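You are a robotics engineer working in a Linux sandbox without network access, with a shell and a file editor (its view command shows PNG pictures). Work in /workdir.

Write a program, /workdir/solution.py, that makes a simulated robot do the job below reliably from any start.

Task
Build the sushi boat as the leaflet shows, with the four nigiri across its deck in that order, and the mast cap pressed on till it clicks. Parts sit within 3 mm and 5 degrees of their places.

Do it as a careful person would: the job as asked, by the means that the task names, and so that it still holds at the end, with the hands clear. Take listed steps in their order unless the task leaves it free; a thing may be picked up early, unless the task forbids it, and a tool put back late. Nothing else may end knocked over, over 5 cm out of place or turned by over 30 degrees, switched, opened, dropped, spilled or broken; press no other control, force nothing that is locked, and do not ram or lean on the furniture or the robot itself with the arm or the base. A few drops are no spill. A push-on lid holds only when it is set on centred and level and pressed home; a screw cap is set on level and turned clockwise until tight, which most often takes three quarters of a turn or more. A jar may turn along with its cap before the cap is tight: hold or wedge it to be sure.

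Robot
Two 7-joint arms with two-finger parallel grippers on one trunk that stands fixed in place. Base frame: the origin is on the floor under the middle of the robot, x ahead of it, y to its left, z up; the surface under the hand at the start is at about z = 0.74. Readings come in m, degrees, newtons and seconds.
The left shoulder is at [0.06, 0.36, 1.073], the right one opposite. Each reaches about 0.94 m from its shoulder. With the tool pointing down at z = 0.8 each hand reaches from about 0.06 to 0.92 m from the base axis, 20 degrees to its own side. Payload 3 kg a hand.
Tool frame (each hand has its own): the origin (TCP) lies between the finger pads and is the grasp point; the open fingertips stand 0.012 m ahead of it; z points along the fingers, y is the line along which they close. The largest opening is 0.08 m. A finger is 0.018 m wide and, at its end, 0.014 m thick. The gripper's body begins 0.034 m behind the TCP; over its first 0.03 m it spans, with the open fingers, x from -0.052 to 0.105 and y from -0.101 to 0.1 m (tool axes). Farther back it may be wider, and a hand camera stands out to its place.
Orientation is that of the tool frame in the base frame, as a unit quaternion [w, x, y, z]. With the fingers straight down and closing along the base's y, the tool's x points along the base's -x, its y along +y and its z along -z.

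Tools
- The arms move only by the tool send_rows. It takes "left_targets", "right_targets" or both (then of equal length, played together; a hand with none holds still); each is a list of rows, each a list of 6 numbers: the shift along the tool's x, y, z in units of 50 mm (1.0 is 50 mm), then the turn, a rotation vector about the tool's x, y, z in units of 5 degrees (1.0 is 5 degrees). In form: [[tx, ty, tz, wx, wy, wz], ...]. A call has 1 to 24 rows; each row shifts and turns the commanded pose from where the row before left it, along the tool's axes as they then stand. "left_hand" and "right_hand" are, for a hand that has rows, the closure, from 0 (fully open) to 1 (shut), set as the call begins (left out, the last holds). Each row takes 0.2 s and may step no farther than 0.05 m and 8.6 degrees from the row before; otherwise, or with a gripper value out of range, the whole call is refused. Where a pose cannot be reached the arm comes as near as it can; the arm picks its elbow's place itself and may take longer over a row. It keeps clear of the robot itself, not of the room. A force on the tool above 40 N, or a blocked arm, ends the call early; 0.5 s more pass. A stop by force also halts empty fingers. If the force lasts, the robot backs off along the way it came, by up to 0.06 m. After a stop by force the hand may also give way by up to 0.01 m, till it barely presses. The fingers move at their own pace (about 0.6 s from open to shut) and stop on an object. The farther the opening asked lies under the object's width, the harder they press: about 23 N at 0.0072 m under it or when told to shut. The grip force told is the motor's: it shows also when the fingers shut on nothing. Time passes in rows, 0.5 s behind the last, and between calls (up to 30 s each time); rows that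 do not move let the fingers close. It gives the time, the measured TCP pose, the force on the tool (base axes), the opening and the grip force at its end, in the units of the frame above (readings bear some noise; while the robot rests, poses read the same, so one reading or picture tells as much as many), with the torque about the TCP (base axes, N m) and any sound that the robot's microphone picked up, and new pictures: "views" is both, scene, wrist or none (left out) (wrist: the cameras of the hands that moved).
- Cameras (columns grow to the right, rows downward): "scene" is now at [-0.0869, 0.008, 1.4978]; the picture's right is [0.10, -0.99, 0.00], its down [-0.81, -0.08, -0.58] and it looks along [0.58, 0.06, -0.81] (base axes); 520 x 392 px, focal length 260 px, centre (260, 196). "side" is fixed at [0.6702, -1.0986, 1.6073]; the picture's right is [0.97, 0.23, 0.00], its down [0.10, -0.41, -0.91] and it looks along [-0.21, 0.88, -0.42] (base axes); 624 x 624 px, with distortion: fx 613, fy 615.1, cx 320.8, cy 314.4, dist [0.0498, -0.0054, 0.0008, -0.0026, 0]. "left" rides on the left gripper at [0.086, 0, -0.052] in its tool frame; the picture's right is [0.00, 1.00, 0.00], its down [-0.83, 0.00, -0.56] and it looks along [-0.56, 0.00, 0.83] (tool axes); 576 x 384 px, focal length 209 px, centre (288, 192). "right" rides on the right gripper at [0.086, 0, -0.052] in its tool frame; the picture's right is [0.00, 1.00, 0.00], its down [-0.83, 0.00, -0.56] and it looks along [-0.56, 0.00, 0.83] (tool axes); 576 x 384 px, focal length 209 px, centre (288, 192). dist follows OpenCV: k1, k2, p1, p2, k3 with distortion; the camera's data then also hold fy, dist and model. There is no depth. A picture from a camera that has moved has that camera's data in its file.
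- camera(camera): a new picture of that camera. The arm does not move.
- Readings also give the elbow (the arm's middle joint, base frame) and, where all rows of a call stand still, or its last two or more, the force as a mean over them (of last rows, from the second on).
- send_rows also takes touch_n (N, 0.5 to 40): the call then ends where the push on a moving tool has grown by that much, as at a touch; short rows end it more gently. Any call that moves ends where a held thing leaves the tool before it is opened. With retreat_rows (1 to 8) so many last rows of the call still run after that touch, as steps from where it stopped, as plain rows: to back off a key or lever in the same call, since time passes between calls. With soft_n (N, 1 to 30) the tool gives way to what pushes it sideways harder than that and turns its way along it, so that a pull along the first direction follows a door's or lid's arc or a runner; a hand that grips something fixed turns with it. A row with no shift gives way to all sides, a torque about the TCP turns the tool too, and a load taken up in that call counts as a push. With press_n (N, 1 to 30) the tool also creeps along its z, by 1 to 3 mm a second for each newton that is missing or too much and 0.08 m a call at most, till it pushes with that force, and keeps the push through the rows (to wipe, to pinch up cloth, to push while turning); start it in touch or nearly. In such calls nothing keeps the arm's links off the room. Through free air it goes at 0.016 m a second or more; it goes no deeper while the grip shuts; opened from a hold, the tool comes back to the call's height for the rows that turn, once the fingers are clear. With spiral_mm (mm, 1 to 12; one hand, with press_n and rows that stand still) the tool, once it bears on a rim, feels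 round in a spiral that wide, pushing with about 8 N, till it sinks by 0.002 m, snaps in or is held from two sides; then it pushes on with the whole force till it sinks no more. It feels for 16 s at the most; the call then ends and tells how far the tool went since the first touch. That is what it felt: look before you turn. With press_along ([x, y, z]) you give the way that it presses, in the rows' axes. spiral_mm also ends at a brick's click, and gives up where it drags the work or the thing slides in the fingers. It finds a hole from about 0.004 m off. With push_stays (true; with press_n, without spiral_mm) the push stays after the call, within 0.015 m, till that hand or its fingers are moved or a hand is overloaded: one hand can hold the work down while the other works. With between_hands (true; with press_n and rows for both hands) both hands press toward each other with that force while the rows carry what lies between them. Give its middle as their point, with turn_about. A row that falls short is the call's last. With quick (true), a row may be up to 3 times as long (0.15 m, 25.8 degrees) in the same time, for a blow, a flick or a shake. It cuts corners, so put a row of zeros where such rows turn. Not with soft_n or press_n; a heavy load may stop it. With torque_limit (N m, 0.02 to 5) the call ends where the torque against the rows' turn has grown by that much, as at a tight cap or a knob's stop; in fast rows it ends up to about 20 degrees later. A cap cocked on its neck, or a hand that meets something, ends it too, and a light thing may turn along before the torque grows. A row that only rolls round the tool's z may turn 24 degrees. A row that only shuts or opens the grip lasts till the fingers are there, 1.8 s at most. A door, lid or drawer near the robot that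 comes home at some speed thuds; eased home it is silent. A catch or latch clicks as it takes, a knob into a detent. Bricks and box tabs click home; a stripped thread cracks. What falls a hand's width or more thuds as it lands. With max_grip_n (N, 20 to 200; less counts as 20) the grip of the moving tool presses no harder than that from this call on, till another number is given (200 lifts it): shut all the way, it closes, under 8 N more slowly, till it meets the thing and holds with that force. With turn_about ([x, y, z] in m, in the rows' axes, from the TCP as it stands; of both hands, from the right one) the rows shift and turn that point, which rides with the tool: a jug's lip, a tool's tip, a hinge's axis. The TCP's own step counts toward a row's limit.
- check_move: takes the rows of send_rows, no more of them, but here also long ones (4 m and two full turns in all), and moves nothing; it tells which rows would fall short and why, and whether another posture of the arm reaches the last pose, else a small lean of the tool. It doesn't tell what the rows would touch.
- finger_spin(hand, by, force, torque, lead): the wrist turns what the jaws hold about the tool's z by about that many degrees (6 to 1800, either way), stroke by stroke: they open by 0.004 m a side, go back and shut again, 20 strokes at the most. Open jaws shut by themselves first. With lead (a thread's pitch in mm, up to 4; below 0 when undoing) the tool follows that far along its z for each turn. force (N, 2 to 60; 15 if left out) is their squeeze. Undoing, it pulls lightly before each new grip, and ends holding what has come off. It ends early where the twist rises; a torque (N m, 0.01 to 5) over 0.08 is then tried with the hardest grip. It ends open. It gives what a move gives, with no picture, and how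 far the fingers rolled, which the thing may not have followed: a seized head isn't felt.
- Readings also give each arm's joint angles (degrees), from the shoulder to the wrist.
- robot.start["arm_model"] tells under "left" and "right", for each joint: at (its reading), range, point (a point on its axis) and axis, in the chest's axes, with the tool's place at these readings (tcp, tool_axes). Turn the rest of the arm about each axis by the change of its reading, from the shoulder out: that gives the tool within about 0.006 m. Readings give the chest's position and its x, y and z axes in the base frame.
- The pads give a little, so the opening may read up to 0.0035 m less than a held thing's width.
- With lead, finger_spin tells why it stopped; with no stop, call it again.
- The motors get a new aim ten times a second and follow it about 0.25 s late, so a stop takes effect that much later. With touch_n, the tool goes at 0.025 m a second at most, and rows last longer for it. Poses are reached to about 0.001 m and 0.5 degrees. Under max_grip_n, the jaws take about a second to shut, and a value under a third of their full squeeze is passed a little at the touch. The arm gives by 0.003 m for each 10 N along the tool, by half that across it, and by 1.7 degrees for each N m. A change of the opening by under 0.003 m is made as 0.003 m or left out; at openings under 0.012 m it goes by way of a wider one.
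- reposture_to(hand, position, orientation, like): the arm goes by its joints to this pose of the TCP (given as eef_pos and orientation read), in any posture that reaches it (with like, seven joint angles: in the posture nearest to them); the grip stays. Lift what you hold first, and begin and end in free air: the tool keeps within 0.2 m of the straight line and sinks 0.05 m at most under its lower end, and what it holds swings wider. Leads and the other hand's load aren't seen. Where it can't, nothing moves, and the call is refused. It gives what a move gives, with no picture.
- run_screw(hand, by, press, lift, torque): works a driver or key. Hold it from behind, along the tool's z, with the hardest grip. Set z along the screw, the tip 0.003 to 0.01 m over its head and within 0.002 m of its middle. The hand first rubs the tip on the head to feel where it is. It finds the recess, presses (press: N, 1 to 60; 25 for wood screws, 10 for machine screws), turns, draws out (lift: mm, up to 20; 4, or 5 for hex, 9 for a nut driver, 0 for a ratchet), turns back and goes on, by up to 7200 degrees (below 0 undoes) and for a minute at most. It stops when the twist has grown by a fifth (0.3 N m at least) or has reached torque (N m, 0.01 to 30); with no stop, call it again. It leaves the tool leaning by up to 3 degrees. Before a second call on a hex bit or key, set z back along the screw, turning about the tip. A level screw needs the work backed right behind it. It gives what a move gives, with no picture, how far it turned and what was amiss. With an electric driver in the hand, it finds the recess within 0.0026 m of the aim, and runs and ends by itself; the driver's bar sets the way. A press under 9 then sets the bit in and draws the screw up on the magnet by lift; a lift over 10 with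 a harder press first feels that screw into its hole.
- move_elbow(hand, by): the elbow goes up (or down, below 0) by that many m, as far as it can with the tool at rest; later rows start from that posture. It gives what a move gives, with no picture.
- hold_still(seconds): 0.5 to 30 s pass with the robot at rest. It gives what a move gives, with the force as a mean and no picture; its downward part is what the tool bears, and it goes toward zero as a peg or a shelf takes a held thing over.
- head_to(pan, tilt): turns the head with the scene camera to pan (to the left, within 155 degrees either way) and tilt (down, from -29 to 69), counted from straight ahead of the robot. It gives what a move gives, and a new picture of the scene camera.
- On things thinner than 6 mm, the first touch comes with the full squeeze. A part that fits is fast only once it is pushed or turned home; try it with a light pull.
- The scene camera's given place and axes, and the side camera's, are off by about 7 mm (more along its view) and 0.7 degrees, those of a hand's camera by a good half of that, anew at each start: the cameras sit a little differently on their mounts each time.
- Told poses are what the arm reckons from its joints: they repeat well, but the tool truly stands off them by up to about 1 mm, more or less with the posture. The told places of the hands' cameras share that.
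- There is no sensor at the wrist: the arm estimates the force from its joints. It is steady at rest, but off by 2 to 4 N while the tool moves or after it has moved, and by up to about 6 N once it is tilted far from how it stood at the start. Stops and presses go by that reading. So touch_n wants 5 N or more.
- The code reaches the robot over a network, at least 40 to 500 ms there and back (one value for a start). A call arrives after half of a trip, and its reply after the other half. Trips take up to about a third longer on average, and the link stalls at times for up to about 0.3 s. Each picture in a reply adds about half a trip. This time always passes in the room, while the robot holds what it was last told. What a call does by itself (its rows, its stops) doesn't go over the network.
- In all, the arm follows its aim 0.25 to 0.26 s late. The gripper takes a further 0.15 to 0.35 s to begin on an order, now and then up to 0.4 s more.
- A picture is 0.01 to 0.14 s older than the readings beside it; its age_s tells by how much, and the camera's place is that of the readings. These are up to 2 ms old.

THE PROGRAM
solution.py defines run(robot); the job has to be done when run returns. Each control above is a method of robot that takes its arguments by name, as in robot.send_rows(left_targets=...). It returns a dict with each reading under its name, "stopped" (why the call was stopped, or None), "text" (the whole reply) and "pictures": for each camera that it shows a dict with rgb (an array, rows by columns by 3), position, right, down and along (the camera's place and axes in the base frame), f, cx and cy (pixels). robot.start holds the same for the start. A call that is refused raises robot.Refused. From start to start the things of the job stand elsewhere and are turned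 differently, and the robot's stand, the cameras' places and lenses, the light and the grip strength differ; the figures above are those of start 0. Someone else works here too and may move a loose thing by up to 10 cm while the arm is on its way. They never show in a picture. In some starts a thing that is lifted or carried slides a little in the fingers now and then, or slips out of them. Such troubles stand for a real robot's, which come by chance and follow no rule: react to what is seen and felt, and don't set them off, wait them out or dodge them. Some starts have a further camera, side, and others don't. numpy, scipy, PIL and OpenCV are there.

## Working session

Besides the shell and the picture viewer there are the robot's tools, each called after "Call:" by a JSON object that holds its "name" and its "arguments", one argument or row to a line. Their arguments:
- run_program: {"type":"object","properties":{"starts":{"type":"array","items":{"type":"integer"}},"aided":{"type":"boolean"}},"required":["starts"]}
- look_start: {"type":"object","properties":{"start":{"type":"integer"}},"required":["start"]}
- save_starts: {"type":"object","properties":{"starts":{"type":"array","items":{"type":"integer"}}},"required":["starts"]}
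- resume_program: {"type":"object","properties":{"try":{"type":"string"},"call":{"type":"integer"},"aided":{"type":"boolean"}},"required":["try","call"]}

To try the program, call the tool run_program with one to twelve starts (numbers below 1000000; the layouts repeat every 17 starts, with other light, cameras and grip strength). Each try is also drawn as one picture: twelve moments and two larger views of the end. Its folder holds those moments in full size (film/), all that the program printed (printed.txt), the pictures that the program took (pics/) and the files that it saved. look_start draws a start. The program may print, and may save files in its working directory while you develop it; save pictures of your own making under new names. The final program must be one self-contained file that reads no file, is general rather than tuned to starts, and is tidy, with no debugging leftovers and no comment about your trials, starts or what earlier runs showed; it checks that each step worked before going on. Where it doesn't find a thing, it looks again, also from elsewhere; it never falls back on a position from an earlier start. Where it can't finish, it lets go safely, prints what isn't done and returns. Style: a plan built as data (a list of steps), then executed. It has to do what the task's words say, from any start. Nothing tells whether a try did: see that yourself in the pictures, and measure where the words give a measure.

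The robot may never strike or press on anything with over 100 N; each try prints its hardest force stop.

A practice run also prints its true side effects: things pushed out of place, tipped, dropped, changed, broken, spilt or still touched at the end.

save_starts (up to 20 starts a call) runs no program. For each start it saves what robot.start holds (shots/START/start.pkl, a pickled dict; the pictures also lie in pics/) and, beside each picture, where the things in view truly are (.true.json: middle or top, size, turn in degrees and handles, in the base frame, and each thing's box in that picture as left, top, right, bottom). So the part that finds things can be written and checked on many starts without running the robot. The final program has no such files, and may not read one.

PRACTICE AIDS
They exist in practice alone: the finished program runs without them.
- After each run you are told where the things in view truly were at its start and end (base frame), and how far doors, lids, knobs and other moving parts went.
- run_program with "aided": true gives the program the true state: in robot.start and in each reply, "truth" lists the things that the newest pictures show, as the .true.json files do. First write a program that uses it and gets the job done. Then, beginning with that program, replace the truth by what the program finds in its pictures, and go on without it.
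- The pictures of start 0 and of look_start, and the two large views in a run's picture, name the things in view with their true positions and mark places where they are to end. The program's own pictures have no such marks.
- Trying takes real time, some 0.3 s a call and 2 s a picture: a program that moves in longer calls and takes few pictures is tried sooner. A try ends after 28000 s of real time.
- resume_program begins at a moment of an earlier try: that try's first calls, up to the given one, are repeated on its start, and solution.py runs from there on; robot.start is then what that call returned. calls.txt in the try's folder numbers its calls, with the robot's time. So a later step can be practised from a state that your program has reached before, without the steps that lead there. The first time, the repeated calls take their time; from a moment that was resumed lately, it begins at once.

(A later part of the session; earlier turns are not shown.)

```bash
cd /workdir && cat src/g_fit.py src/h_find.py src/f_view.py
```

```text
# ---------------------------------------------------------------- fitting poses
# The rows of a slack are the ways in which a pose may be off: in mm along, then in degrees about, the axes of its frame.

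FIT_UNITS = np.repeat([MM, DEG], 3)
FREE = np.diag([5, 5, 4, 8, 8, 8])
LEVEL = np.diag([8, 8, 0.5, 0.2, 0.2, 8])
FLAT = np.diag([8, 8, 0.002, 0.002, 0.002, 8])
UPRIGHT = np.diag([2, 2, 0.3, 0.02, 0.02, 3])
SEATED = np.diag([2, 2, 2, 1, 1, 3])
IN_SOCKET = np.diag([1, 1, 0.4, 0.3, 0.3, 0.5])
JUST_GRIPPED = np.diag([0.1, 0.5, 0.03, 0.03, 0.03, 0.1])
STEADY = np.diag([0.2] * 6)
MOUNT_SLACK = np.diag([3, 3, 7, 0.3, 0.3, 0.3])


def stiffness_of(*slacks):
    return block_diag(*(np.linalg.inv(slack.T @ slack) for slack in slacks))


def nudged(thing, step):
    """The thing's pose after a shift and a turn about its pivot."""
    return shift(*thing.pivot) @ from_vector(step * FIT_UNITS) @ shift(*-thing.pivot) @ thing.pose


class Trace:
    """Edge points of a thing in a picture, and how fast they move across their edges with its pose or the camera's."""

    def __init__(self, thing, view, index):
        frame, edges = view.frame(thing), thing.shape.edges
        pose = frame @ thing.pose
        points = apply(pose, edges.points[index])
        self.image, self.numbers = view.image, edges.numbers[index]
        self.span = 3 * MM * view.lens.focal / np.median(points[:, 2])
        self.pixels, self.normals = edge_normals(points, edges.tangents[index] @ pose[:3, :3].T, view.lens)
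        slopes = pixel_slopes(points, self.normals, view.lens)
        twists = np.cross(points - apply(frame, thing.pivot), slopes)
        self.by_thing = np.c_[slopes @ frame[:3, :3], twists @ frame[:3, :3]] * FIT_UNITS
        self.by_camera = -np.c_[slopes, np.cross(points, slopes)] * FIT_UNITS

    def contrasts(self, reach):
        return contrasts(self.image, self.pixels, self.normals, reach, self.span)

    def match(self, reach):
        """Offsets to the edges in the picture, and how far each can be trusted."""
        offsets, contrast = likeliest_edges(self.contrasts(reach + 0.5), reach)
        weights = np.minimum(1, contrast / max(0.12, 0.05 * reach)) ** 2 / (1 + (offsets / (0.3 * reach)) ** 2) ** 2
        return offsets, weights * np.where(crowded(self.pixels, self.normals, self.numbers), 0.1, 1)


def traces(thing, views, scene):
    shown = [(view, view.edges_of(thing, scene)) for view in views]
    return [Trace(thing, view, index) for view, index in shown if len(index) > 3]


def scan(thing, slack, views, scene, reach=24):
    """Moves a thing to where, within its slack, its edges meet the most contrast."""
    found, random = traces(thing, views, scene), np.random.default_rng(0)
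    if not found:
        return
    keep = random.permutation(sum(len(trace.pixels) for trace in found))[:800]
    slopes = np.vstack([trace.by_thing for trace in found])[keep]
    profiles = np.vstack([trace.contrasts(reach) for trace in found])[keep]
    profiles = profiles / (profiles + 0.15)
    profiles[:, [0, -1]] = profiles.mean()
    steps, stiffness = np.zeros((1, 6)), stiffness_of(slack)
    for scale, blur in ((1, 3), (0.5, 2.5), (0.3, 2), (0.2, 1.5), (0.1, 1), (0.05, 1)):
        steps = np.vstack([steps, random.choice(steps, 1200) + random.normal(size=(1200, len(slack))) @ slack * scale])
        places = np.clip(np.rint(2 * (steps @ slopes.T + reach)), 0, 4 * reach).astype(int)
        scores = gaussian_filter1d(profiles, blur, axis=1)[np.arange(len(keep)), places].mean(axis=1)
        steps = steps[np.argsort(0.002 * (steps @ stiffness * steps).sum(axis=1) - scores)[:20]]
    thing.pose = nudged(thing, steps[0])


def adjust(slacks, views, scene, reaches=(3, 3, 2, 2, 1.5, 1.5), cameras=()):
    """Moves things, each with its slack, and cameras on their mounts, till the edges fall on those in the pictures."""
    movers = [*slacks, *cameras]
    stiffness = stiffness_of(*slacks.values(), *[MOUNT_SLACK] * len(cameras))
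    moved = np.zeros((len(movers), 6))
    for number, reach in enumerate(reaches):
        if number % 4 == 0:
            shown = {(thing, view): view.edges_of(thing, scene) for thing in slacks for view in views}
        matrix, pull = stiffness.copy(), -stiffness @ moved.ravel()
        for (thing, view), index in shown.items():
            if len(index) > 3:
                trace = Trace(thing, view, index)
                offsets, weights = trace.match(reach)
                slopes = np.zeros((len(index), len(movers), 6))
                slopes[:, movers.index(thing)] = trace.by_thing
                if view.camera in cameras:
                    slopes[:, movers.index(view.camera)] = trace.by_camera
                slopes = slopes.reshape(len(index), -1)
                matrix += slopes.T @ (slopes * weights[:, None])
                pull += slopes.T @ (weights * offsets)
        steps = np.linalg.solve(matrix, pull).reshape(-1, 6)
        moved += steps
        for mover, step in zip(movers, steps):
            if mover in slacks:
                mover.pose = nudged(mover, step)
            else:
                mover.mount = mover.mount @ from_vector(step * FIT_UNITS)


def edge_support(thing, views, scene):
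    """The share of the thing's edge points in view that lie on an edge of the picture."""
    hits = [trace.match(3)[1] > 0.08 for trace in traces(thing, views, scene)]
    return np.concatenate(hits).mean() if hits else 0


def fit(thing, slack, views, scene):
    """Fits a thing to the edges in the pictures and gives the support that it finds there."""
    scan(thing, slack, views, scene)
    adjust({thing: slack}, views, scene)
    return edge_support(thing, views, scene)


def track(thing, slack, views, scene):
    """Like fit, but keeps to the edges nearest to the thing's pose unless others bear it out clearly better."""
    near, far = thing.at(thing.pose), thing.at(thing.pose)
    adjust({near: slack}, views, scene)
    supports = edge_support(near, views, scene), fit(far, slack, views, scene)
    support, thing.pose = (supports[1], far.pose) if supports[1] > supports[0] + 0.1 else (supports[0], near.pose)
    return support


def pose_in_hand(thing, view, scene, downs):
    """Where a held thing is now: as before, or clearly slid along one of the downs or swung between the pads."""
    steady = thing.at(thing.pose)
    adjust({steady: STEADY}, [view], scene)
    best = max(edge_support(steady, [view], scene) / 0.65, 0.55), thing.pose
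    in_view = len(view.edges_of(steady, scene)) + 1
    slack = np.vstack([STEADY, np.pad(3 * downs, ((0, 0), (0, 3))), np.diag([0, 0, 0, 0.5, 8 if thing.soft else 0.3, 0])])
    for down, slide, swing in itertools.product(downs, (0, 5, 10), (0, -20, 20) if thing.soft else (0,)):
        trial = thing.at(shift(*down * slide * MM) @ turn('y', swing) @ thing.pose)
        support = fit(trial, slack, [view], scene) * min(1, len(view.edges_of(trial, scene)) / in_view)
        best = max(best, (support, trial.pose), key=itemgetter(0))
    return best[1]


# ---------------------------------------------------------------- finding things

WORK_AREA = np.array([(0.22, -0.7), (0.86, 0.7)])
LEVELS = TABLE + np.array([0, 12, 26, HULL_TOP - 12, HULL_TOP]) * MM
merit_of = itemgetter(1)


class Search:
    """Tries poses of a thing, within a radius of a point, against the colours in some pictures."""

    def __init__(self, thing, views, scene, near=UP, radius=np.inf):
        self.thing, self.shape, self.views, self.scene = thing, thing.shape, views, scene
        self.near, self.radius = near, radius
        self.random = np.random.default_rng(0)
        skin, probes = self.shape.skin, self.shape.probes
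        self.points, self.normals = skin.points[probes], skin.normals[probes]
        materials, self.layers = np.unique(skin.colours[probes], return_inverse=True)
        self.maps = [view.evidence(materials, scene) for view in views]

    def scores(self, poses):
        """For each pose: the evidence for it, and the most that these pictures could give."""
        total, most = np.zeros((2, len(poses)))
        points, normals = self.points.T.astype(np.float32), self.normals.T.astype(np.float32)
        for view, maps in zip(self.views, self.maps):
            local = view.frame(self.thing) @ poses
            middles = self.middles(local)
            near = view.lens.covers(middles + [0, 0, 2 * self.shape.radius], 0)
            local = local[near].astype(np.float32)
            x, y, z = (local[:, :3, :3] @ points + local[:, :3, 3:]).transpose(1, 0, 2)
            scale = np.float32(view.lens.focal) / np.maximum(z, 0.01)
            columns, rows = (np.clip(value * scale + np.float32(centre + 0.5), 0, int(size - 1)).astype(np.int32)
                             for value, centre, size in zip((x, y), view.lens.centre, view.lens.size))
            facing = -((local[:, None, :3, 3] @ local[:, :3, :3])[:, 0] @ normals + (points * normals).sum(axis=0))
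            weights, values = np.maximum(facing, 0), maps[self.layers, rows, columns]
            share = 1 / np.linalg.norm(middles[near], axis=1) / len(self.layers)
            total[near] += share * (weights * (values + 0.2 * (values != 0))).sum(axis=1)
            most[near] += share * (weights * (values != 0)).sum(axis=1)
        return total, most

    def middles(self, poses):
        return poses[:, :3, :3] @ self.shape.middle + poses[:, :3, 3]

    def possible(self, poses):
        """Those of the poses that are in the work area and not inside another thing."""
        middles = self.middles(poses)
        free = ((middles[:, :2] > WORK_AREA[0]) & (middles[:, :2] < WORK_AREA[1] + self.shape.radius / 2)).all(axis=1)
        free &= np.linalg.norm((middles - self.near)[:, :2], axis=1) < self.radius
        points = self.points[:15] @ poses[:, :3, :3].transpose(0, 2, 1) + poses[:, None, :3, 3]
        for other in self.scene:
            back = inverse(other.pose)
            free &= ~other.shape.contains(apply(back, middles), 3 * MM)
            free[free] = other.shape.contains(apply(back, points[free]), -3 * MM).sum(axis=1) < 4
        return poses[free]

    def guesses(self, layer, lifts, lean, count):
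        """Poses that put some point of one material on the line of sight through a pixel of its colour."""
        rays, chances = [], []
        for view, maps in zip(self.views, self.maps):
            labels = cv2.connectedComponents((cv2.blur(maps[layer], (3, 3)) > 0.3).astype(np.uint8))[1]
            rows, columns = np.nonzero(labels)
            chances.append(np.minimum(1, (100 / np.bincount(labels.ravel())[labels[rows, columns]]) ** 0.5))
            sights = np.c_[(np.c_[columns, rows] - view.lens.centre) / view.lens.focal, np.ones(len(rows))]
            rays.append(np.c_[np.tile(view.pose[:3, 3], (len(rows), 1)), sights @ view.pose[:3, :3].T])
        rays, chances = np.vstack(rays), np.concatenate(chances)
        if not len(rays):
            return np.zeros((0, 4, 4))
        rays = self.random.choice(rays, 8 * count, p=chances / chances.sum())
        resting = [raised(rest, TABLE + lift * MM - self.shape.lowest(rest))
                   for rest in self.thing.rests or [np.eye(4)] for lift in lifts]
        poses = self.random.choice(resting, len(rays))
        spins = Rotation.from_rotvec(np.outer(self.random.uniform(0, 2 * np.pi, len(rays)), UP))
        leans = Rotation.from_rotvec(self.random.normal(size=(len(rays), 3)) * lean * DEG)
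        poses[:, :3, :3] = (spins * leans).as_matrix() @ poses[:, :3, :3]
        points = self.random.choice(self.points[self.layers == layer], len(rays))
        points = (poses[:, :3, :3] @ points[..., None])[..., 0] + poses[:, :3, 3]
        reach = (points[:, 2] - rays[:, 2]) / np.minimum(rays[:, 5], -0.01)
        poses[:, :3, 3] += rays[:, :3] + reach[:, None] * rays[:, 3:] - points
        return self.possible(poses)[:count]

    def varied(self, poses, steps):
        """The poses, each shifted and turned about the shape's middle by its step."""
        result = poses.copy()
        result[:, :3, :3] = Rotation.from_rotvec(steps[:, 3:]).as_matrix() @ poses[:, :3, :3]
        result[:, :3, 3] += self.middles(poses) + steps[:, :3] - self.middles(result)
        return result

    def climb(self, poses, slack, rounds, brood=32):
        """Moves each pose, again and again, to the mean of the best among others near it."""
        spread = np.tile(slack * FIT_UNITS, (len(poses), 1))
        for _ in range(rounds):
            steps = self.random.normal(size=(len(poses), brood, 6)) * spread[:, None]
            scores = self.scores(self.varied(np.repeat(poses, brood, axis=0), steps.reshape(-1, 6)))[0]
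            best = np.take_along_axis(steps, np.argsort(-scores.reshape(-1, brood, 1), axis=1)[:, :6], axis=1)
            poses = self.varied(poses, best.mean(axis=1))
            spread = 0.55 * spread + 0.42 * np.sqrt((best ** 2).mean(axis=1))
        return poses

    def distinct(self, poses, count, distance, angle):
        """The best of the poses, without those that are near a better one."""
        poses, chosen = poses[np.argsort(-self.scores(poses)[0])], []
        while len(poses) and len(chosen) < count:
            chosen.append(poses[0])
            twins = (poses[0] @ self.thing.spins)[:, :3, :3].reshape(-1, 9)
            cosines = ((poses[:, :3, :3].reshape(-1, 9) @ twins.T).max(axis=1) - 1) / 2
            distances = np.linalg.norm(self.middles(poses) - self.middles(poses[:1]), axis=1)
            poses = poses[(distances > distance) | (cosines < np.cos(angle * DEG))]
        return np.reshape(chosen, (-1, 4, 4))

    def alternatives(self, pose):
        """Poses that are easily mistaken for this one: slid along the thing's length, or turned end for end."""
        offsets = np.linspace(-0.5, 0.5, 41) * self.shape.radius
        offset = offsets[self.scores(pose @ np.array([shift(x) for x in offsets]))[0].argmax()]
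        poses = [pose @ shift(offset)] if abs(offset) > 8 * MM else []
        if self.thing.folds == 1:
            poses.append(pose @ turn('z', 180))
        if self.thing.folds > 4:
            poses.append(self.varied(pose[None], np.array([[0, 0, 0, 0, 0, np.pi]]))[0])
        return poses

    def candidates(self, lifts, effort, lean):
        radius = self.shape.radius
        step = max(4, radius / MM / 12)
        slack = np.array([step, step, 3, 8, 8, 15] if self.thing.rests else [step, step, 0, 0, 0, 8])
        counts = 10 * effort * np.bincount(self.layers)
        poses = np.vstack([self.guesses(layer, lifts, lean, count) for layer, count in enumerate(counts)])
        poses = self.distinct(poses, 24 * effort, radius / 2, 30)
        for rounds, count, scale in ((5, 6 * effort, 1), (14, 4 * effort, 0.6)):
            if len(poses):
                poses = self.distinct(self.possible(self.climb(poses, slack * scale, rounds)), count, radius / 4, 20)
        return list(poses)

    def judge(self, pose):
        """The pose fitted to the edges, and how well colours and edges bear it out (0 if they don't)."""
        trial = self.thing.at(pose)
        support = fit_resting(trial, self.views, self.scene)
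        (total,), (most,) = self.scores(trial.pose[None])
        DBG.append((trial.name, trial.pose, total, most, support))
        shown = most > 0.06 * len(self.views) ** 0.5 and support > trial.sharpness
        shown = shown and total > most * (0.15 if support < 0.6 else -0.1) and len(self.possible(trial.pose[None]))
        return trial.pose, (total + 0.4 * most) * support ** 2 * shown


def levelled(thing):
    """The thing's pose set flat on the surface that it seems to rest on."""
    ups = np.vstack([(rest @ thing.spins)[:, 2, :3] for rest in thing.rests or [np.eye(4)]]) @ thing.pose[:3, :3].T
    up = ups[ups[:, 2].argmax()]
    axis = np.cross(up, UP)
    pose = nudged(thing, np.r_[0, 0, 0, unit(axis) * np.arctan2(np.linalg.norm(axis), up[2]) / DEG])
    lifts = LEVELS - thing.shape.lowest(pose)
    return raised(pose, lifts[np.abs(lifts).argmin()])


def fit_resting(thing, views, scene):
    """Fits a thing to the edges in the pictures, as lying flat unless it clearly leans; gives the support."""
    flat, leaning = thing.at(levelled(thing)), thing.at(thing.pose)
    support, thing.pose = fit(flat, LEVEL, views, scene), flat.pose
    other = 0.92 * fit(leaning, FREE, views, scene) if thing.rests else 0
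    distance, angle = apart(leaning.pose, levelled(leaning))
    if other > support + 0.15 or (other > support and (angle > 6 or distance > 4 * MM)):
        support, thing.pose = other, leaning.pose
    return support


def shows(thing, views, scene):
    """Whether the pictures show the thing at its pose: by its edges, or by some of them and by its colours."""
    trial = thing.at(thing.pose)
    adjust({trial: 3 * STEADY}, views, scene)
    support = edge_support(trial, views, scene)
    (colour,), _ = Search(trial, views, scene).scores(trial.pose[None])
    return support > 0.5 or (support > 0.6 * thing.sharpness and colour > 0.025 * len(views))


def find(thing, views, scene, lifts, near, radius):
    """The pose at which both the colours and the edges show the thing, or None; lifts are heights (mm) to try."""
    search = Search(thing, views, scene, near, radius)
    for effort, lean in ((2, 0), (6, 0), (6, 30))[:3 if thing.rests else 2]:
        poses = search.candidates(lifts, effort, lean) + ([] if thing.pose is None else [thing.pose])
        best = max(map(search.judge, poses), key=merit_of, default=(None, 0))
        if merit_of(best):
            for _ in range(2):
                best = max([best, *map(search.judge, search.alternatives(best[0]))], key=merit_of)
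            return best[0]
    return None


# ---------------------------------------------------------------- pictures

@dataclass(eq=False)
class Thing:
    """Its pose is in the base frame or, while it is held, in the frame of the tool."""
    name: str
    shape: Shape
    pose: np.ndarray = None
    held: bool = False
    folds: int = 1      # it is the same after so many equal turns about z
    rests: tuple = ()   # the ways it can lie; none for a thing that is never tilted
    grips: tuple = ()
    soft: bool = False
    sharpness: float = 0.33  # the least share of its edges that show in a picture
    misses: Counter = field(default_factory=Counter)  # how often an arm has failed with a grip

    @property
    def middle(self):
        return apply(self.pose, self.shape.middle)

    @property
    def pivot(self):
        return np.zeros(3) if self.held else self.middle

    @cached_property
    def spins(self):
        return np.array([turn('z', 360 * k / self.folds) for k in range(self.folds)])

    def at(self, pose):
        return replace(self, pose=pose)


class Camera:
    """A hand's camera: where it is said to sit on the tool, and where it has been found to sit."""

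    def __init__(self, lens, nominal):
        self.lens, self.nominal, self.mount = lens, nominal, nominal

    def viewpoint(self, target, distance, bearing, elevation):
        """The tool's pose that makes the camera look at the target from this direction (degrees)."""
        tool = turn('z', bearing) @ turn('y', elevation - 56) @ POINT_DOWN
        camera = tool @ self.mount
        return shift(*(target - distance * camera[:3, 2] - camera[:3, 3])) @ tool


class View:
    def __init__(self, camera, rgb, tool, opening):
        self.camera, self.lens, self.rgb, self.tool = camera, camera.lens, rgb, tool
        self.image = rgb.astype(np.float32) / 255
        self.hand = Thing('hand', hand_shape(round(opening / MM) - 1, 3, whole=False), shift(z=MM), held=True)

    @property
    def pose(self):
        return self.tool @ self.camera.mount

    def frame(self, thing):
        """What takes the frame that the thing's pose is given in to the camera's frame."""
        return inverse(self.camera.mount if thing.held else self.pose)

    def unhidden(self, points, others):
        """Which of these points in the camera's frame are in the picture, with nothing before them."""
        seen = self.lens.covers(points)
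        for other in [self.hand, *others]:
            back = inverse(self.frame(other) @ other.pose)
            seen[seen] = ~other.shape.hides(apply(back, points[seen]), back[:3, 3])
        return seen

    def edges_of(self, thing, scene):
        """Indices of the thing's edge points that show here."""
        pose, edges = self.frame(thing) @ thing.pose, thing.shape.edges
        index = np.flatnonzero(edges.facing(inverse(pose)[:3, 3]))
        others = [other for other in scene if other.name != thing.name]
        return index[self.unhidden(apply(pose, edges.points[index]), [thing, *others])]

    def outline(self, thing, solid):
        """The pixels that a solid of a thing covers, as a polygon."""
        corners = apply(self.frame(thing) @ thing.pose, solid.corners)
        ahead, behind = corners[corners[:, 2] > 0.01], corners[corners[:, 2] <= 0.01]
        cuts = [a + (b - a) * (a[2] - 0.01) / (a[2] - b[2]) for a in ahead for b in behind]
        pixels = self.lens.project(np.vstack([ahead, *cuts])) if len(ahead) else [(-9, -9)]
        return cv2.convexHull(np.round(pixels).astype(np.int32))

    def evidence(self, materials, scene):
        """How far each pixel speaks for each material; known things account for the pixels that they cover."""
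        codes = self.rgb // 4 @ np.array([64 * 64, 64, 1])
        maps = np.array([odds(material, 'table')[codes] for material in materials])
        for layer in [maps[k] for k in np.flatnonzero(materials == 'rice')]:
            glare = cv2.morphologyEx((layer > 0).astype(np.uint8), cv2.MORPH_OPEN, np.ones((37, 37), np.uint8))
            layer[(cv2.dilate(glare, np.ones((37, 37), np.uint8)) > 0) & (layer > 0)] = -0.2
        covers = {}
        for thing in [self.hand, *scene]:
            for solid in thing.shape.solids:
                cover = covers.setdefault(solid.colour, np.zeros(codes.shape, np.uint8))
                cv2.fillConvexPoly(cover, self.outline(thing, solid), 1)
        for colour, cover in covers.items():
            inside = np.nonzero(cv2.dilate(cover, np.ones((3, 3), np.uint8)))
            for material, layer in zip(materials, maps):
                beyond = odds(material, colour)[codes[inside]] if colour else 0
                beyond, least = (1.4 * beyond - 0.4, -1) if colour == 'slate' else (2 * beyond - 1, 0)
                layer[inside] = np.maximum(np.minimum(layer[inside], beyond), least)
        maps[:, [0, -1]] = maps[:, :, [0, -1]] = 0
        return maps
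```

```bash
cd /workdir && cat src/j_arm.py src/k_kit.py src/l_scene.py src/m_plan.py
```

```text
# ---------------------------------------------------------------- moving an arm

ROW_UNITS = np.repeat([0.05, 5 * DEG], 3)
STILL = [0.0] * 6
FULLY_OPEN = 0.08


def rows_along(poses):
    return [(to_vector(inverse(a) @ b) / ROW_UNITS).tolist() for a, b in zip(poses, poses[1:])]


def camera_pose(picture):
    return from_axes(picture['position'], [picture['right'], picture['down'], picture['along']])


class Arm:
    def __init__(self, robot, side):
        self.robot, self.side, self.reading = robot, side, robot.start
        start = robot.start
        self.chain = Chain(start['arm_model'][side], from_axes(start['chest position'], start['chest axes']))
        picture = start['pictures'][side]
        self.camera = Camera(Lens(picture), inverse(self.pose) @ camera_pose(picture))
        self.outward = 1 if side == 'left' else -1
        self.home = shift(0.38, 0.5 * self.outward, 1.08) @ POINT_DOWN
        self.aim, self.sounds = self.pose, ''
        self.load = self.taken = None  # what it holds, and how it took that

    def read(self, name):
        return self.reading[f'{self.side}_{name}']

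    @property
    def pose(self):
        pose = shift(*self.read('eef_pos'))
        pose[:3, :3] = Rotation.from_quat(np.roll(self.read('orientation'), -1)).as_matrix()
        return pose

    @property
    def joints(self):
        return np.array(self.read('joint angles')) * DEG

    @property
    def opening(self):
        return self.read('finger_gap')

    def feels(self, force=0.6):
        """Whether the fingers press on something with this force (N); a doubtful reading is taken again."""
        readings = [self.read('finger_force')]
        while len(readings) < 4 and abs(np.mean(readings) - force) < 0.7:
            self.send([STILL])
            readings.append(self.read('finger_force'))
        return self.opening > 3 * MM and np.mean(readings) > force

    def take_picture(self):
        if self.side not in self.reading.get('pictures', {}):
            self.send([STILL], views='wrist')
        picture = self.reading['pictures'][self.side]
        tool = camera_pose(picture) @ inverse(self.camera.nominal)
        tool[:3, 3] = self.pose[:3, 3]
        return View(self.camera, picture['rgb'], tool, self.opening)

    def send(self, rows, **options):
        """Plays the rows and tells why they were stopped, if they were."""
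        for first in range(0, len(rows), 24):
            self.reading = self.robot.send_rows(**{f'{self.side}_targets': rows[first:first + 24]}, **options)
            self.sounds += str(self.reading.get('heard') or '')
            if self.reading['stopped']:
                break
        return self.reading['stopped']

    def move(self, goal, stride=0.03, touch=None, rest=2):
        """Goes in a straight line. Tells whether it got there: with touch (N) it ends at a touch instead."""
        rows = rows_along(line(self.aim, goal, stride, 6)) + [STILL] * rest
        stopped = self.send(rows, **({'touch_n': touch} if touch else {}))
        if stopped and 'as much as was asked' in stopped:
            fine = line(self.aim, goal, 0.2 * MM, 6)
            self.aim = min(fine, key=lambda pose: np.linalg.norm((pose - self.pose)[:3, 3]))
            return False
        self.aim = self.pose if stopped else goal
        if stopped:
            raise Setback(stopped)
        return True

    def settle(self, goal):
        """Goes to a pose in free air. The arm ignores tiny steps, so each try comes in from a little way off."""
        aside = raised(goal, 3 * MM) @ turn('z', 1.2)
        for _ in range(3):
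            stopped = self.send(rows_along(line(self.aim, aside, 0.03, 6)) + [STILL, *rows_along([aside, goal]), STILL])
            self.aim = self.pose
            distance, angle = apart(self.pose, goal)
            if stopped or distance > 6 * MM or angle > 3:
                raise Setback(stopped or 'the arm fell short')
            if distance < 0.6 * MM and angle < 0.2:
                break

    def set_fingers(self, opening):
        closure = float(np.clip(1 - opening / FULLY_OPEN, 0, 1))
        if self.send([STILL] * 4, **{f'{self.side}_hand': closure}):
            self.aim = self.pose

    def squeeze_gently(self, width, opening):
        """The jaws bite hard on a thing that is much wider than asked, so each try asks just a little less."""
        for depth in np.arange(1, 3.8, 0.3):
            self.set_fingers(width - depth * MM)
            if self.feels(1.7):
                return
            self.set_fingers(opening)

    def press(self, force, rows=10):
        """Pushes along the fingers with this force (N)."""
        start = self.aim
        self.send([STILL] * rows, press_n=force)
        sunk = (inverse(start) @ self.pose)[2, 3] + 0.55 * MM * abs(self.read('contact_force')[2])
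        self.aim = start @ shift(z=sunk)

    def clearance(self, pose, obstacles, opening=None, margin=3):
        hand = hand_shape(round((self.opening if opening is None else opening) / MM), margin)
        return hand.clearance(pose, obstacles)

    def links_clear(self, joints, obstacles):
        """Whether the forearm and the wrist keep off the table and the obstacles in all these postures."""
        tools, points, _ = self.chain.forward(joints)
        elbow, wrist, knuckle = points[:, 3], points[:, 4], tools[:, :3, 3] - 0.21 * tools[:, :3, 2]
        for centres, radius in ((wrist, 0.105), (np.vstack([(elbow + wrist) / 2, (elbow + 3 * wrist) / 4, knuckle]), 0.08)):
            bottom = centres[:, 2].min() - radius
            if bottom < TABLE or (cKDTree(centres).query(obstacles[obstacles[:, 2] > bottom][::3])[0] < radius).any():
                return False
        return True

    def passes(self, poses, obstacles, margin):
        """Whether the hand and its load keep the margin from the obstacles at all these poses."""
        return all(self.clearance(pose, obstacles) > margin and
                   (not self.load or self.load.shape.clearance(pose @ self.load.pose, obstacles) > margin)
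                   for pose in poses)

    def legs(self, start, end, depth=3):
        """Postures to pass on the way between two, so that the tool stays near the straight line."""
        path = np.linspace(start, end, 13)
        tools = self.chain.forward(path)[0]
        straight = np.linspace(tools[0, :3, 3], tools[-1, :3, 3], 13)
        stray = tools[:, :3, 3] - straight
        if depth and (stray[:, 2].min() < -0.015 or np.abs(stray).max() > 0.08):
            middle, reached = self.chain.solve((shift(*-stray[6]) @ tools[6])[None], path[6:7], relax=0, rounds=15)
            if reached[0]:
                return self.legs(start, middle[0], depth - 1) + self.legs(middle[0], end, depth - 1)
        return [end]

    def can_step(self, goal, obstacles):
        """Whether the goal is close by, with a straight way to it that is free."""
        distance, angle = apart(self.aim, goal)
        if distance > 0.13 or angle > 25:
            return False
        posture, reached = self.chain.solve(goal[None], [self.joints], relax=0, rounds=15)
        return (reached[0] and self.links_clear(posture, obstacles)
                and self.passes(line(self.aim, goal, 0.008, 4)[1:], obstacles, 0.005))

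    def can_reach(self, goal, obstacles):
        return self.can_step(goal, obstacles) or any(self.routes(goal, obstacles))

    def routes(self, goal, obstacles):
        """Free ways to the goal, the lowest first: each is a pose to rise to and the postures to swing through."""
        posture, strain = self.chain.postures([goal])
        lowest = min(self.aim[2, 3], goal[2, 3])
        for level in np.arange(lowest, max(lowest, 1.15) + 0.01, 0.025) if np.isfinite(strain[0]) else []:
            risen, over = (raised(pose, max(0, level - pose[2, 3])) for pose in (self.aim, goal))
            if not self.passes([risen, over], obstacles, 0.015):
                continue
            ends, reached = self.chain.solve(np.array([risen, over]), [self.joints, posture[0]], relax=0, rounds=15)
            if not reached[1] or np.greater(apart(self.chain.forward(ends[0])[0][0], risen), (0.02, 6)).any():
                continue
            postures = self.legs(*ends)
            path = np.vstack([np.linspace(a, b, 2 + int(np.abs(b - a).max() / (2.5 * DEG)))
                              for a, b in zip([ends[0]] + postures, postures)])
            upright = line(self.aim, risen, 0.01, 6)[1:] + line(goal, over, 0.01, 6)
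            if (self.passes(self.chain.forward(path)[0], obstacles, 0.015) and self.links_clear(path, obstacles)
                    and self.passes(upright, obstacles, 0)):
                yield risen, postures

    def swing(self, posture):
        pose = self.chain.forward(posture)[0][0]
        orientation = np.roll(Rotation.from_matrix(pose[:3, :3]).as_quat(), 1)
        self.reading = self.robot.reposture_to(hand=self.side, position=pose[:3, 3].tolist(),
                                               orientation=orientation.tolist(), like=(posture / DEG).tolist())
        self.aim = self.pose if self.reading['stopped'] else pose
        if self.reading['stopped']:
            raise Setback(self.reading['stopped'])

    def travel(self, goal, obstacles):
        """Rises as far as it must, swings over to the goal and comes down to it."""
        if self.can_step(goal, obstacles):
            return self.move(goal)
        for _ in range(3):
            risen, postures = next(self.routes(goal, obstacles), (None, None))
            if postures is None:
                break
            if risen[2, 3] > self.aim[2, 3] + MM:
                self.move(risen, rest=0)
            try:
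                for posture in postures:
                    self.swing(posture)
            except self.robot.Refused:
                self.move(raised(self.aim, np.clip(1.15 - self.aim[2, 3], 0, 0.04)))
                continue
            return self.move(goal)
        raise Setback('found no free way')


# ---------------------------------------------------------------- the kit

NIGIRI = ('tuna', 'omelette', 'prawn', 'mackerel')
RAILINGS = ('railing', 'other railing')
SAIL_ON_STAND = shift(-8 * MM, 45 * MM, 26 * MM)
MAST_IN_STAND = shift(30 * MM, -40 * MM, 4 * MM)
STAND_DEPTH = 24


@dataclass(eq=False)
class Grip:
    """The tool's pose in the frame of a thing, and the thing's width between the fingers."""
    pose: np.ndarray
    width: float
    cost: float = 0
    final: bool = True  # good for building the thing in, not just for moving it


def grips(point, width, leans=(0,), yaw=0, short=0, twist=0, cost=0, final=True):
    """Grips on a point (mm): from above but for a lean to either side, twisted, and stopping short by some mm."""
    above = shift(*np.multiply(point, MM)) @ turn('z', yaw)
    return [Grip(above @ turn('y', lean) @ POINT_DOWN @ turn('z', twist) @ shift(z=-short * MM), width * MM, cost, final)
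            for lean in sorted({*leans, *np.negative(leans)})]


def railing_grips():
    places = ((0, 22, 0), (0, 28, 1), (-35, 24, 2), (35, 24, 2), (-72, 30, 2), (72, 30, 2))
    return [grip for x, z, cost in places for grip in grips((x, 0, z), 12, (0, 15, 30), cost=cost, final=abs(x) < 50)]


def roof_grips():
    return (grips((0, 0, 13.3), 54) + grips((0, 0, 15), 54, [15], cost=4)
            + grips((-14, 0, 13.3), 54, cost=2) + grips((14, 0, 13.3), 54, cost=2))


def nigiri_grips():
    ends = (0, 0, 16.3)
    choices = grips(ends, 60, (0, 10, 20), short=1) + grips(ends, 60, (0, 10, 20, 30), short=5, cost=1.5)
    choices += grips(ends, 60, (35, 45, 55), short=5, cost=2) + grips(ends, 60, (45, 55, 65, 75, 90), short=8, final=False)
    for y, short in itertools.product((0, -10, 10), (0, 6)):
        choices += grips((0, y, 21), 27, (0, 20, 40), yaw=90, short=short, cost=abs(y) / 4 + short / 6, final=False)
    return choices


def cap_grips():
    middle = (0, 0, 14)
    choices = grips(middle, 18.4, (0, 90), short=5.5) + grips(middle, 18.4, (75, 105), short=6.5, cost=1)
    choices += grips(middle, 18.4, (45, 60), short=7.5, cost=2)
    for twist, z in itertools.product((-60, -30, 0, 30, 60, 90), (9, 14, 19)):
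        choices += grips((0, 0, z), 27 if twist else 18.4, (60, 75, 90, 105, 120), short=7, twist=twist,
                         cost=1 + abs(twist) / 30 + abs(z - 14) / 5, final=False)
    return choices


def make_things():
    upright, on_side = np.eye(4), turn('y', 90)
    things = [
        Thing('hull', hull_shape()),
        Thing('leaflet', leaflet_shape()),
        Thing('slate', slate_shape(), folds=2),
        Thing('stand', stand_shape()),
        Thing('deck', deck_shape(), folds=2, rests=[upright],
              grips=grips((100.3, 0, 26), 7.8, yaw=90) + grips((100.3, 0, 26), 7.8, yaw=-90)),
        *(Thing(name, railing_shape(), folds=2, rests=[upright], grips=railing_grips()) for name in RAILINGS),
        Thing('cabin', cabin_shape(), folds=4, rests=[upright], grips=grips((0, 0, 27), 44, (0, 15, 30))),
        Thing('roof', roof_shape(), folds=4, rests=[upright], grips=roof_grips()),
        *(Thing(name, nigiri_shape(name), folds=2, rests=[upright, on_side], grips=nigiri_grips(), soft=True)
          for name in NIGIRI),
        Thing('mast', mast_shape(), folds=4, grips=grips((0, 0, 158), 8, (0, 15))),
        Thing('sail', sail_shape(), folds=2, grips=grips((0, 0, 83), 14, (0, 15))),
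        Thing('cap', cap_shape(), folds=72, rests=[turn('y', 85), upright], grips=cap_grips(), sharpness=0.17),
    ]
    return {thing.name: thing for thing in things}


# ---------------------------------------------------------------- what stands where

class Scene:
    def __init__(self):
        self.things = make_things()
        self.built = []
        self.ground = None

    def __getitem__(self, name):
        return self.things[name]

    def known(self, *without):
        return [thing for thing in self.things.values() if thing.pose is not None and thing not in without]

    def obstacles(self, *without):
        clouds = [apply(thing.pose, thing.shape.skin.points) for thing in self.known(*without) if not thing.held]
        return np.vstack([np.zeros((0, 3)), *clouds])

    def relocate(self, thing, pose):
        """Gives a thing a new pose; what is built on the hull goes with the hull."""
        for part in self.built if thing is self['hull'] else []:
            part.pose = pose @ inverse(thing.pose) @ part.pose
        thing.pose = pose

    def as_built(self, thing):
        """A thing as it looks now, and the other things that are known."""
        if thing is not self['hull'] or not self.built:
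            return thing, self.known(thing)
        solids = [Solid(apply(inverse(thing.pose) @ part.pose, solid.corners) / MM, solid.colour, solid.smooth, solid.drawn)
                  for part in [thing, *self.built] for solid in part.shape.solids]
        return replace(thing, shape=Shape(solids, thing.shape.lines, spacing=5)), self.known(thing, *self.built)

    def mark_ground(self):
        """The table is known to lie between the things that stand on it."""
        self.ground = ConvexHull(self.obstacles()[:, :2]).equations

    def on_ground(self, points):
        return (points[:, :2] @ self.ground[:, :2].T + self.ground[:, 2]).max(axis=1) < -0.01

    def free_spots(self, thing, near):
        """Open places on the table, the best first."""
        grid = np.mgrid[0.3:0.72:0.015, -0.5:0.5:0.015].reshape(2, -1).T
        grid = grid[self.on_ground(grid)]
        room = cKDTree(self.obstacles(thing)[:, :2]).query(grid)[0]
        merit = np.minimum(room, 0.12) - 0.1 * np.linalg.norm(grid - near[:2], axis=1)
        spots = []
        for spot in grid[np.argsort(-merit)]:
            if all(np.linalg.norm(spot - other) > 0.09 for other in spots):
                spots.append(spot)
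        return spots[:5]

    def parking_poses(self, thing, rest, spot):
        """Poses, all lying like rest, in which a thing can be left at a spot."""
        obstacles = self.obstacles(thing)
        for yaw in range(0, 360 if tilt_of(rest) else 180, 45):
            pose = shift(*spot) @ turn('z', yaw) @ rest
            pose = raised(pose, TABLE - thing.shape.lowest(pose))
            crowded_in = thing.shape.contains(apply(inverse(pose), obstacles), 0.015).any()
            if not crowded_in and self.on_ground(apply(pose, thing.shape.corners)).all():
                yield pose


# ---------------------------------------------------------------- choosing grips
# A room is the gap beside each finger and the margin round the hand (mm), and the cost of working that tightly.

ROOMS_TO_TAKE = ((9, 8, 0), (6, 4, 1), (3, 2, 3))
ROOMS_TO_LEAVE = ((4, 5, 0), (3, 2, 1.5))
ROOMS_TO_KEEP = (*ROOMS_TO_TAKE, (2.5, 0.5, 5))
LINE_OF_SIGHT = np.array([-0.56, 0, 0.83])  # of a hand's camera, in the frame of the tool
RISES = np.array([0, 8, 16, 26, 40, 60, 80]) * MM
cost_of = attrgetter('cost')


@dataclass
class Hold:
    """A way for an arm to have its fingers round a thing that is at this pose."""
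    grip: Grip
    pose: np.ndarray
    opening: float
    cost: float
    arm: Arm = None

    @property
    def tool(self):
        return self.pose @ self.grip.pose


def clear_holds(thing, pose, choices, obstacles, rooms):
    """The holds to which the hand can come straight down without touching anything else."""
    obstacles = obstacles[np.linalg.norm(obstacles - pose[:3, 3], axis=1) < 0.32]
    for grip in choices:
        spun = pose @ thing.spins
        rolls, downs = np.abs(spun[:, 2, :3] @ grip.pose[:3, 1]), -spun[:, 2, :3] @ grip.pose[:3, 2]
        camera_down = spun[:, 2, :3] @ grip.pose[:3, :3] @ LINE_OF_SIGHT < -0.25
        for k in np.flatnonzero((rolls < min(rolls.min() + 0.04, 0.7)) & (downs > -0.35) & camera_down):
            for gap, margin, cost in rooms:
                hold = Hold(grip, spun[k], min(grip.width + 2 * gap * MM, FULLY_OPEN),
                            grip.cost + cost + 5 * (1 - max(downs[k], 0.5)))
                hand = hand_shape(round(hold.opening / MM), margin)
                if all(hand.clearance(raised(hold.tool, rise), obstacles, MM) > 0 for rise in RISES):
                    yield hold
                    break


def holds(thing, pose, choices, arms, obstacles, rooms):
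    """The clear holds that the arms can reach, the cheapest first."""
    clear, result = list(clear_holds(thing, pose, choices, obstacles, rooms)), []
    for arm in arms if clear else []:
        tools = np.array([hold.tool for hold in clear])
        postures, strain = arm.chain.postures(tools)
        higher = postures
        for rise in (0.04, 0.08):
            higher, reached = arm.chain.solve(shift(z=rise) @ tools, higher, rounds=20)
            strain += np.where(reached & (higher[:, 3] < 162 * DEG), arm.chain.strain(higher) / 2, np.inf)
        strain = strain / 3 + 20 * np.maximum(0, -arm.outward * tools[:, 1, 3] - 0.15)
        strain += [1.5 * thing.misses[arm, hold.grip] ** 2 for hold in clear]
        result += [replace(hold, arm=arm, cost=hold.cost + extra) for hold, posture, extra in zip(clear, postures, strain)
                   if np.isfinite(extra) and arm.links_clear(posture, obstacles)]
    return sorted(result, key=cost_of)


def best_pair(takes, leaves):
    """The cheapest way to take a thing and leave it with one arm and one grip: its cost and the two holds."""
    pairs = [(take.cost + leave.cost, take, leave) for take in takes for leave in leaves
             if take.arm is leave.arm and take.grip is leave.grip]
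    return min(pairs, key=itemgetter(0), default=(np.inf, None, None))


def best_grips(found):
    return list(dict.fromkeys(hold.grip for hold in found))[:24]


def tipped(thing, pose):
    """The pose, and those from which the thing still falls back into it, each with its cost."""
    for angle in (0, -12, 12, -22, 22) if thing.soft else (0,):
        leaning = pose @ turn('y', angle)
        yield raised(leaning, TABLE - thing.shape.lowest(leaning)), abs(angle) / 4


def detour(scene, thing, rest, takes, leaves):
    """The cheapest way to park a thing, lying like rest, where it can be taken as one of the leaves needs it."""
    obstacles, options = scene.obstacles(thing), []
    first, second = ({hold.arm for hold in found} for found in (takes, leaves))
    for spot in scene.free_spots(thing, takes[0].tool[:3, 3]) if takes else []:
        for pose in scene.parking_poses(thing, rest, spot):
            again = holds(thing, pose, best_grips(leaves), second, obstacles, ROOMS_TO_TAKE)
            onward = best_pair(again, leaves)[0] if leaves else 0
            for leaning, extra in tipped(thing, pose) if np.isfinite(onward) else []:
                cost, take, leave = best_pair(takes, holds(thing, leaning, best_grips(takes), first, obstacles, ROOMS_TO_LEAVE))
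                if take:
                    options.append((cost + extra + onward + 4, take, leave))
        if any(cost < takes[0].cost + 14 for cost, _, _ in options):
            break
    return min(options, key=itemgetter(0), default=(np.inf, None, None))


def choose(scene, thing, goal, arms, direct=True):
    """The holds by which to take a thing and to leave it: at its goal if that is easy, else parked on the way."""
    obstacles = scene.obstacles(thing)
    takes = holds(thing, thing.pose, thing.grips, arms, obstacles, ROOMS_TO_TAKE)
    leaves = holds(thing, goal, [grip for grip in thing.grips if grip.final], arms, obstacles, ROOMS_TO_LEAVE)
    options = [best_pair(takes, leaves if direct else [])]
    if thing.rests and leaves and options[0][0] > leaves[0].cost + 7:
        options.append(detour(scene, thing, thing.rests[0], takes, leaves))
    if thing.rests and not any(take for _, take, _ in options):
        options.append(detour(scene, thing, thing.rests[-1], takes, []))
    return min(options, key=itemgetter(0))
```

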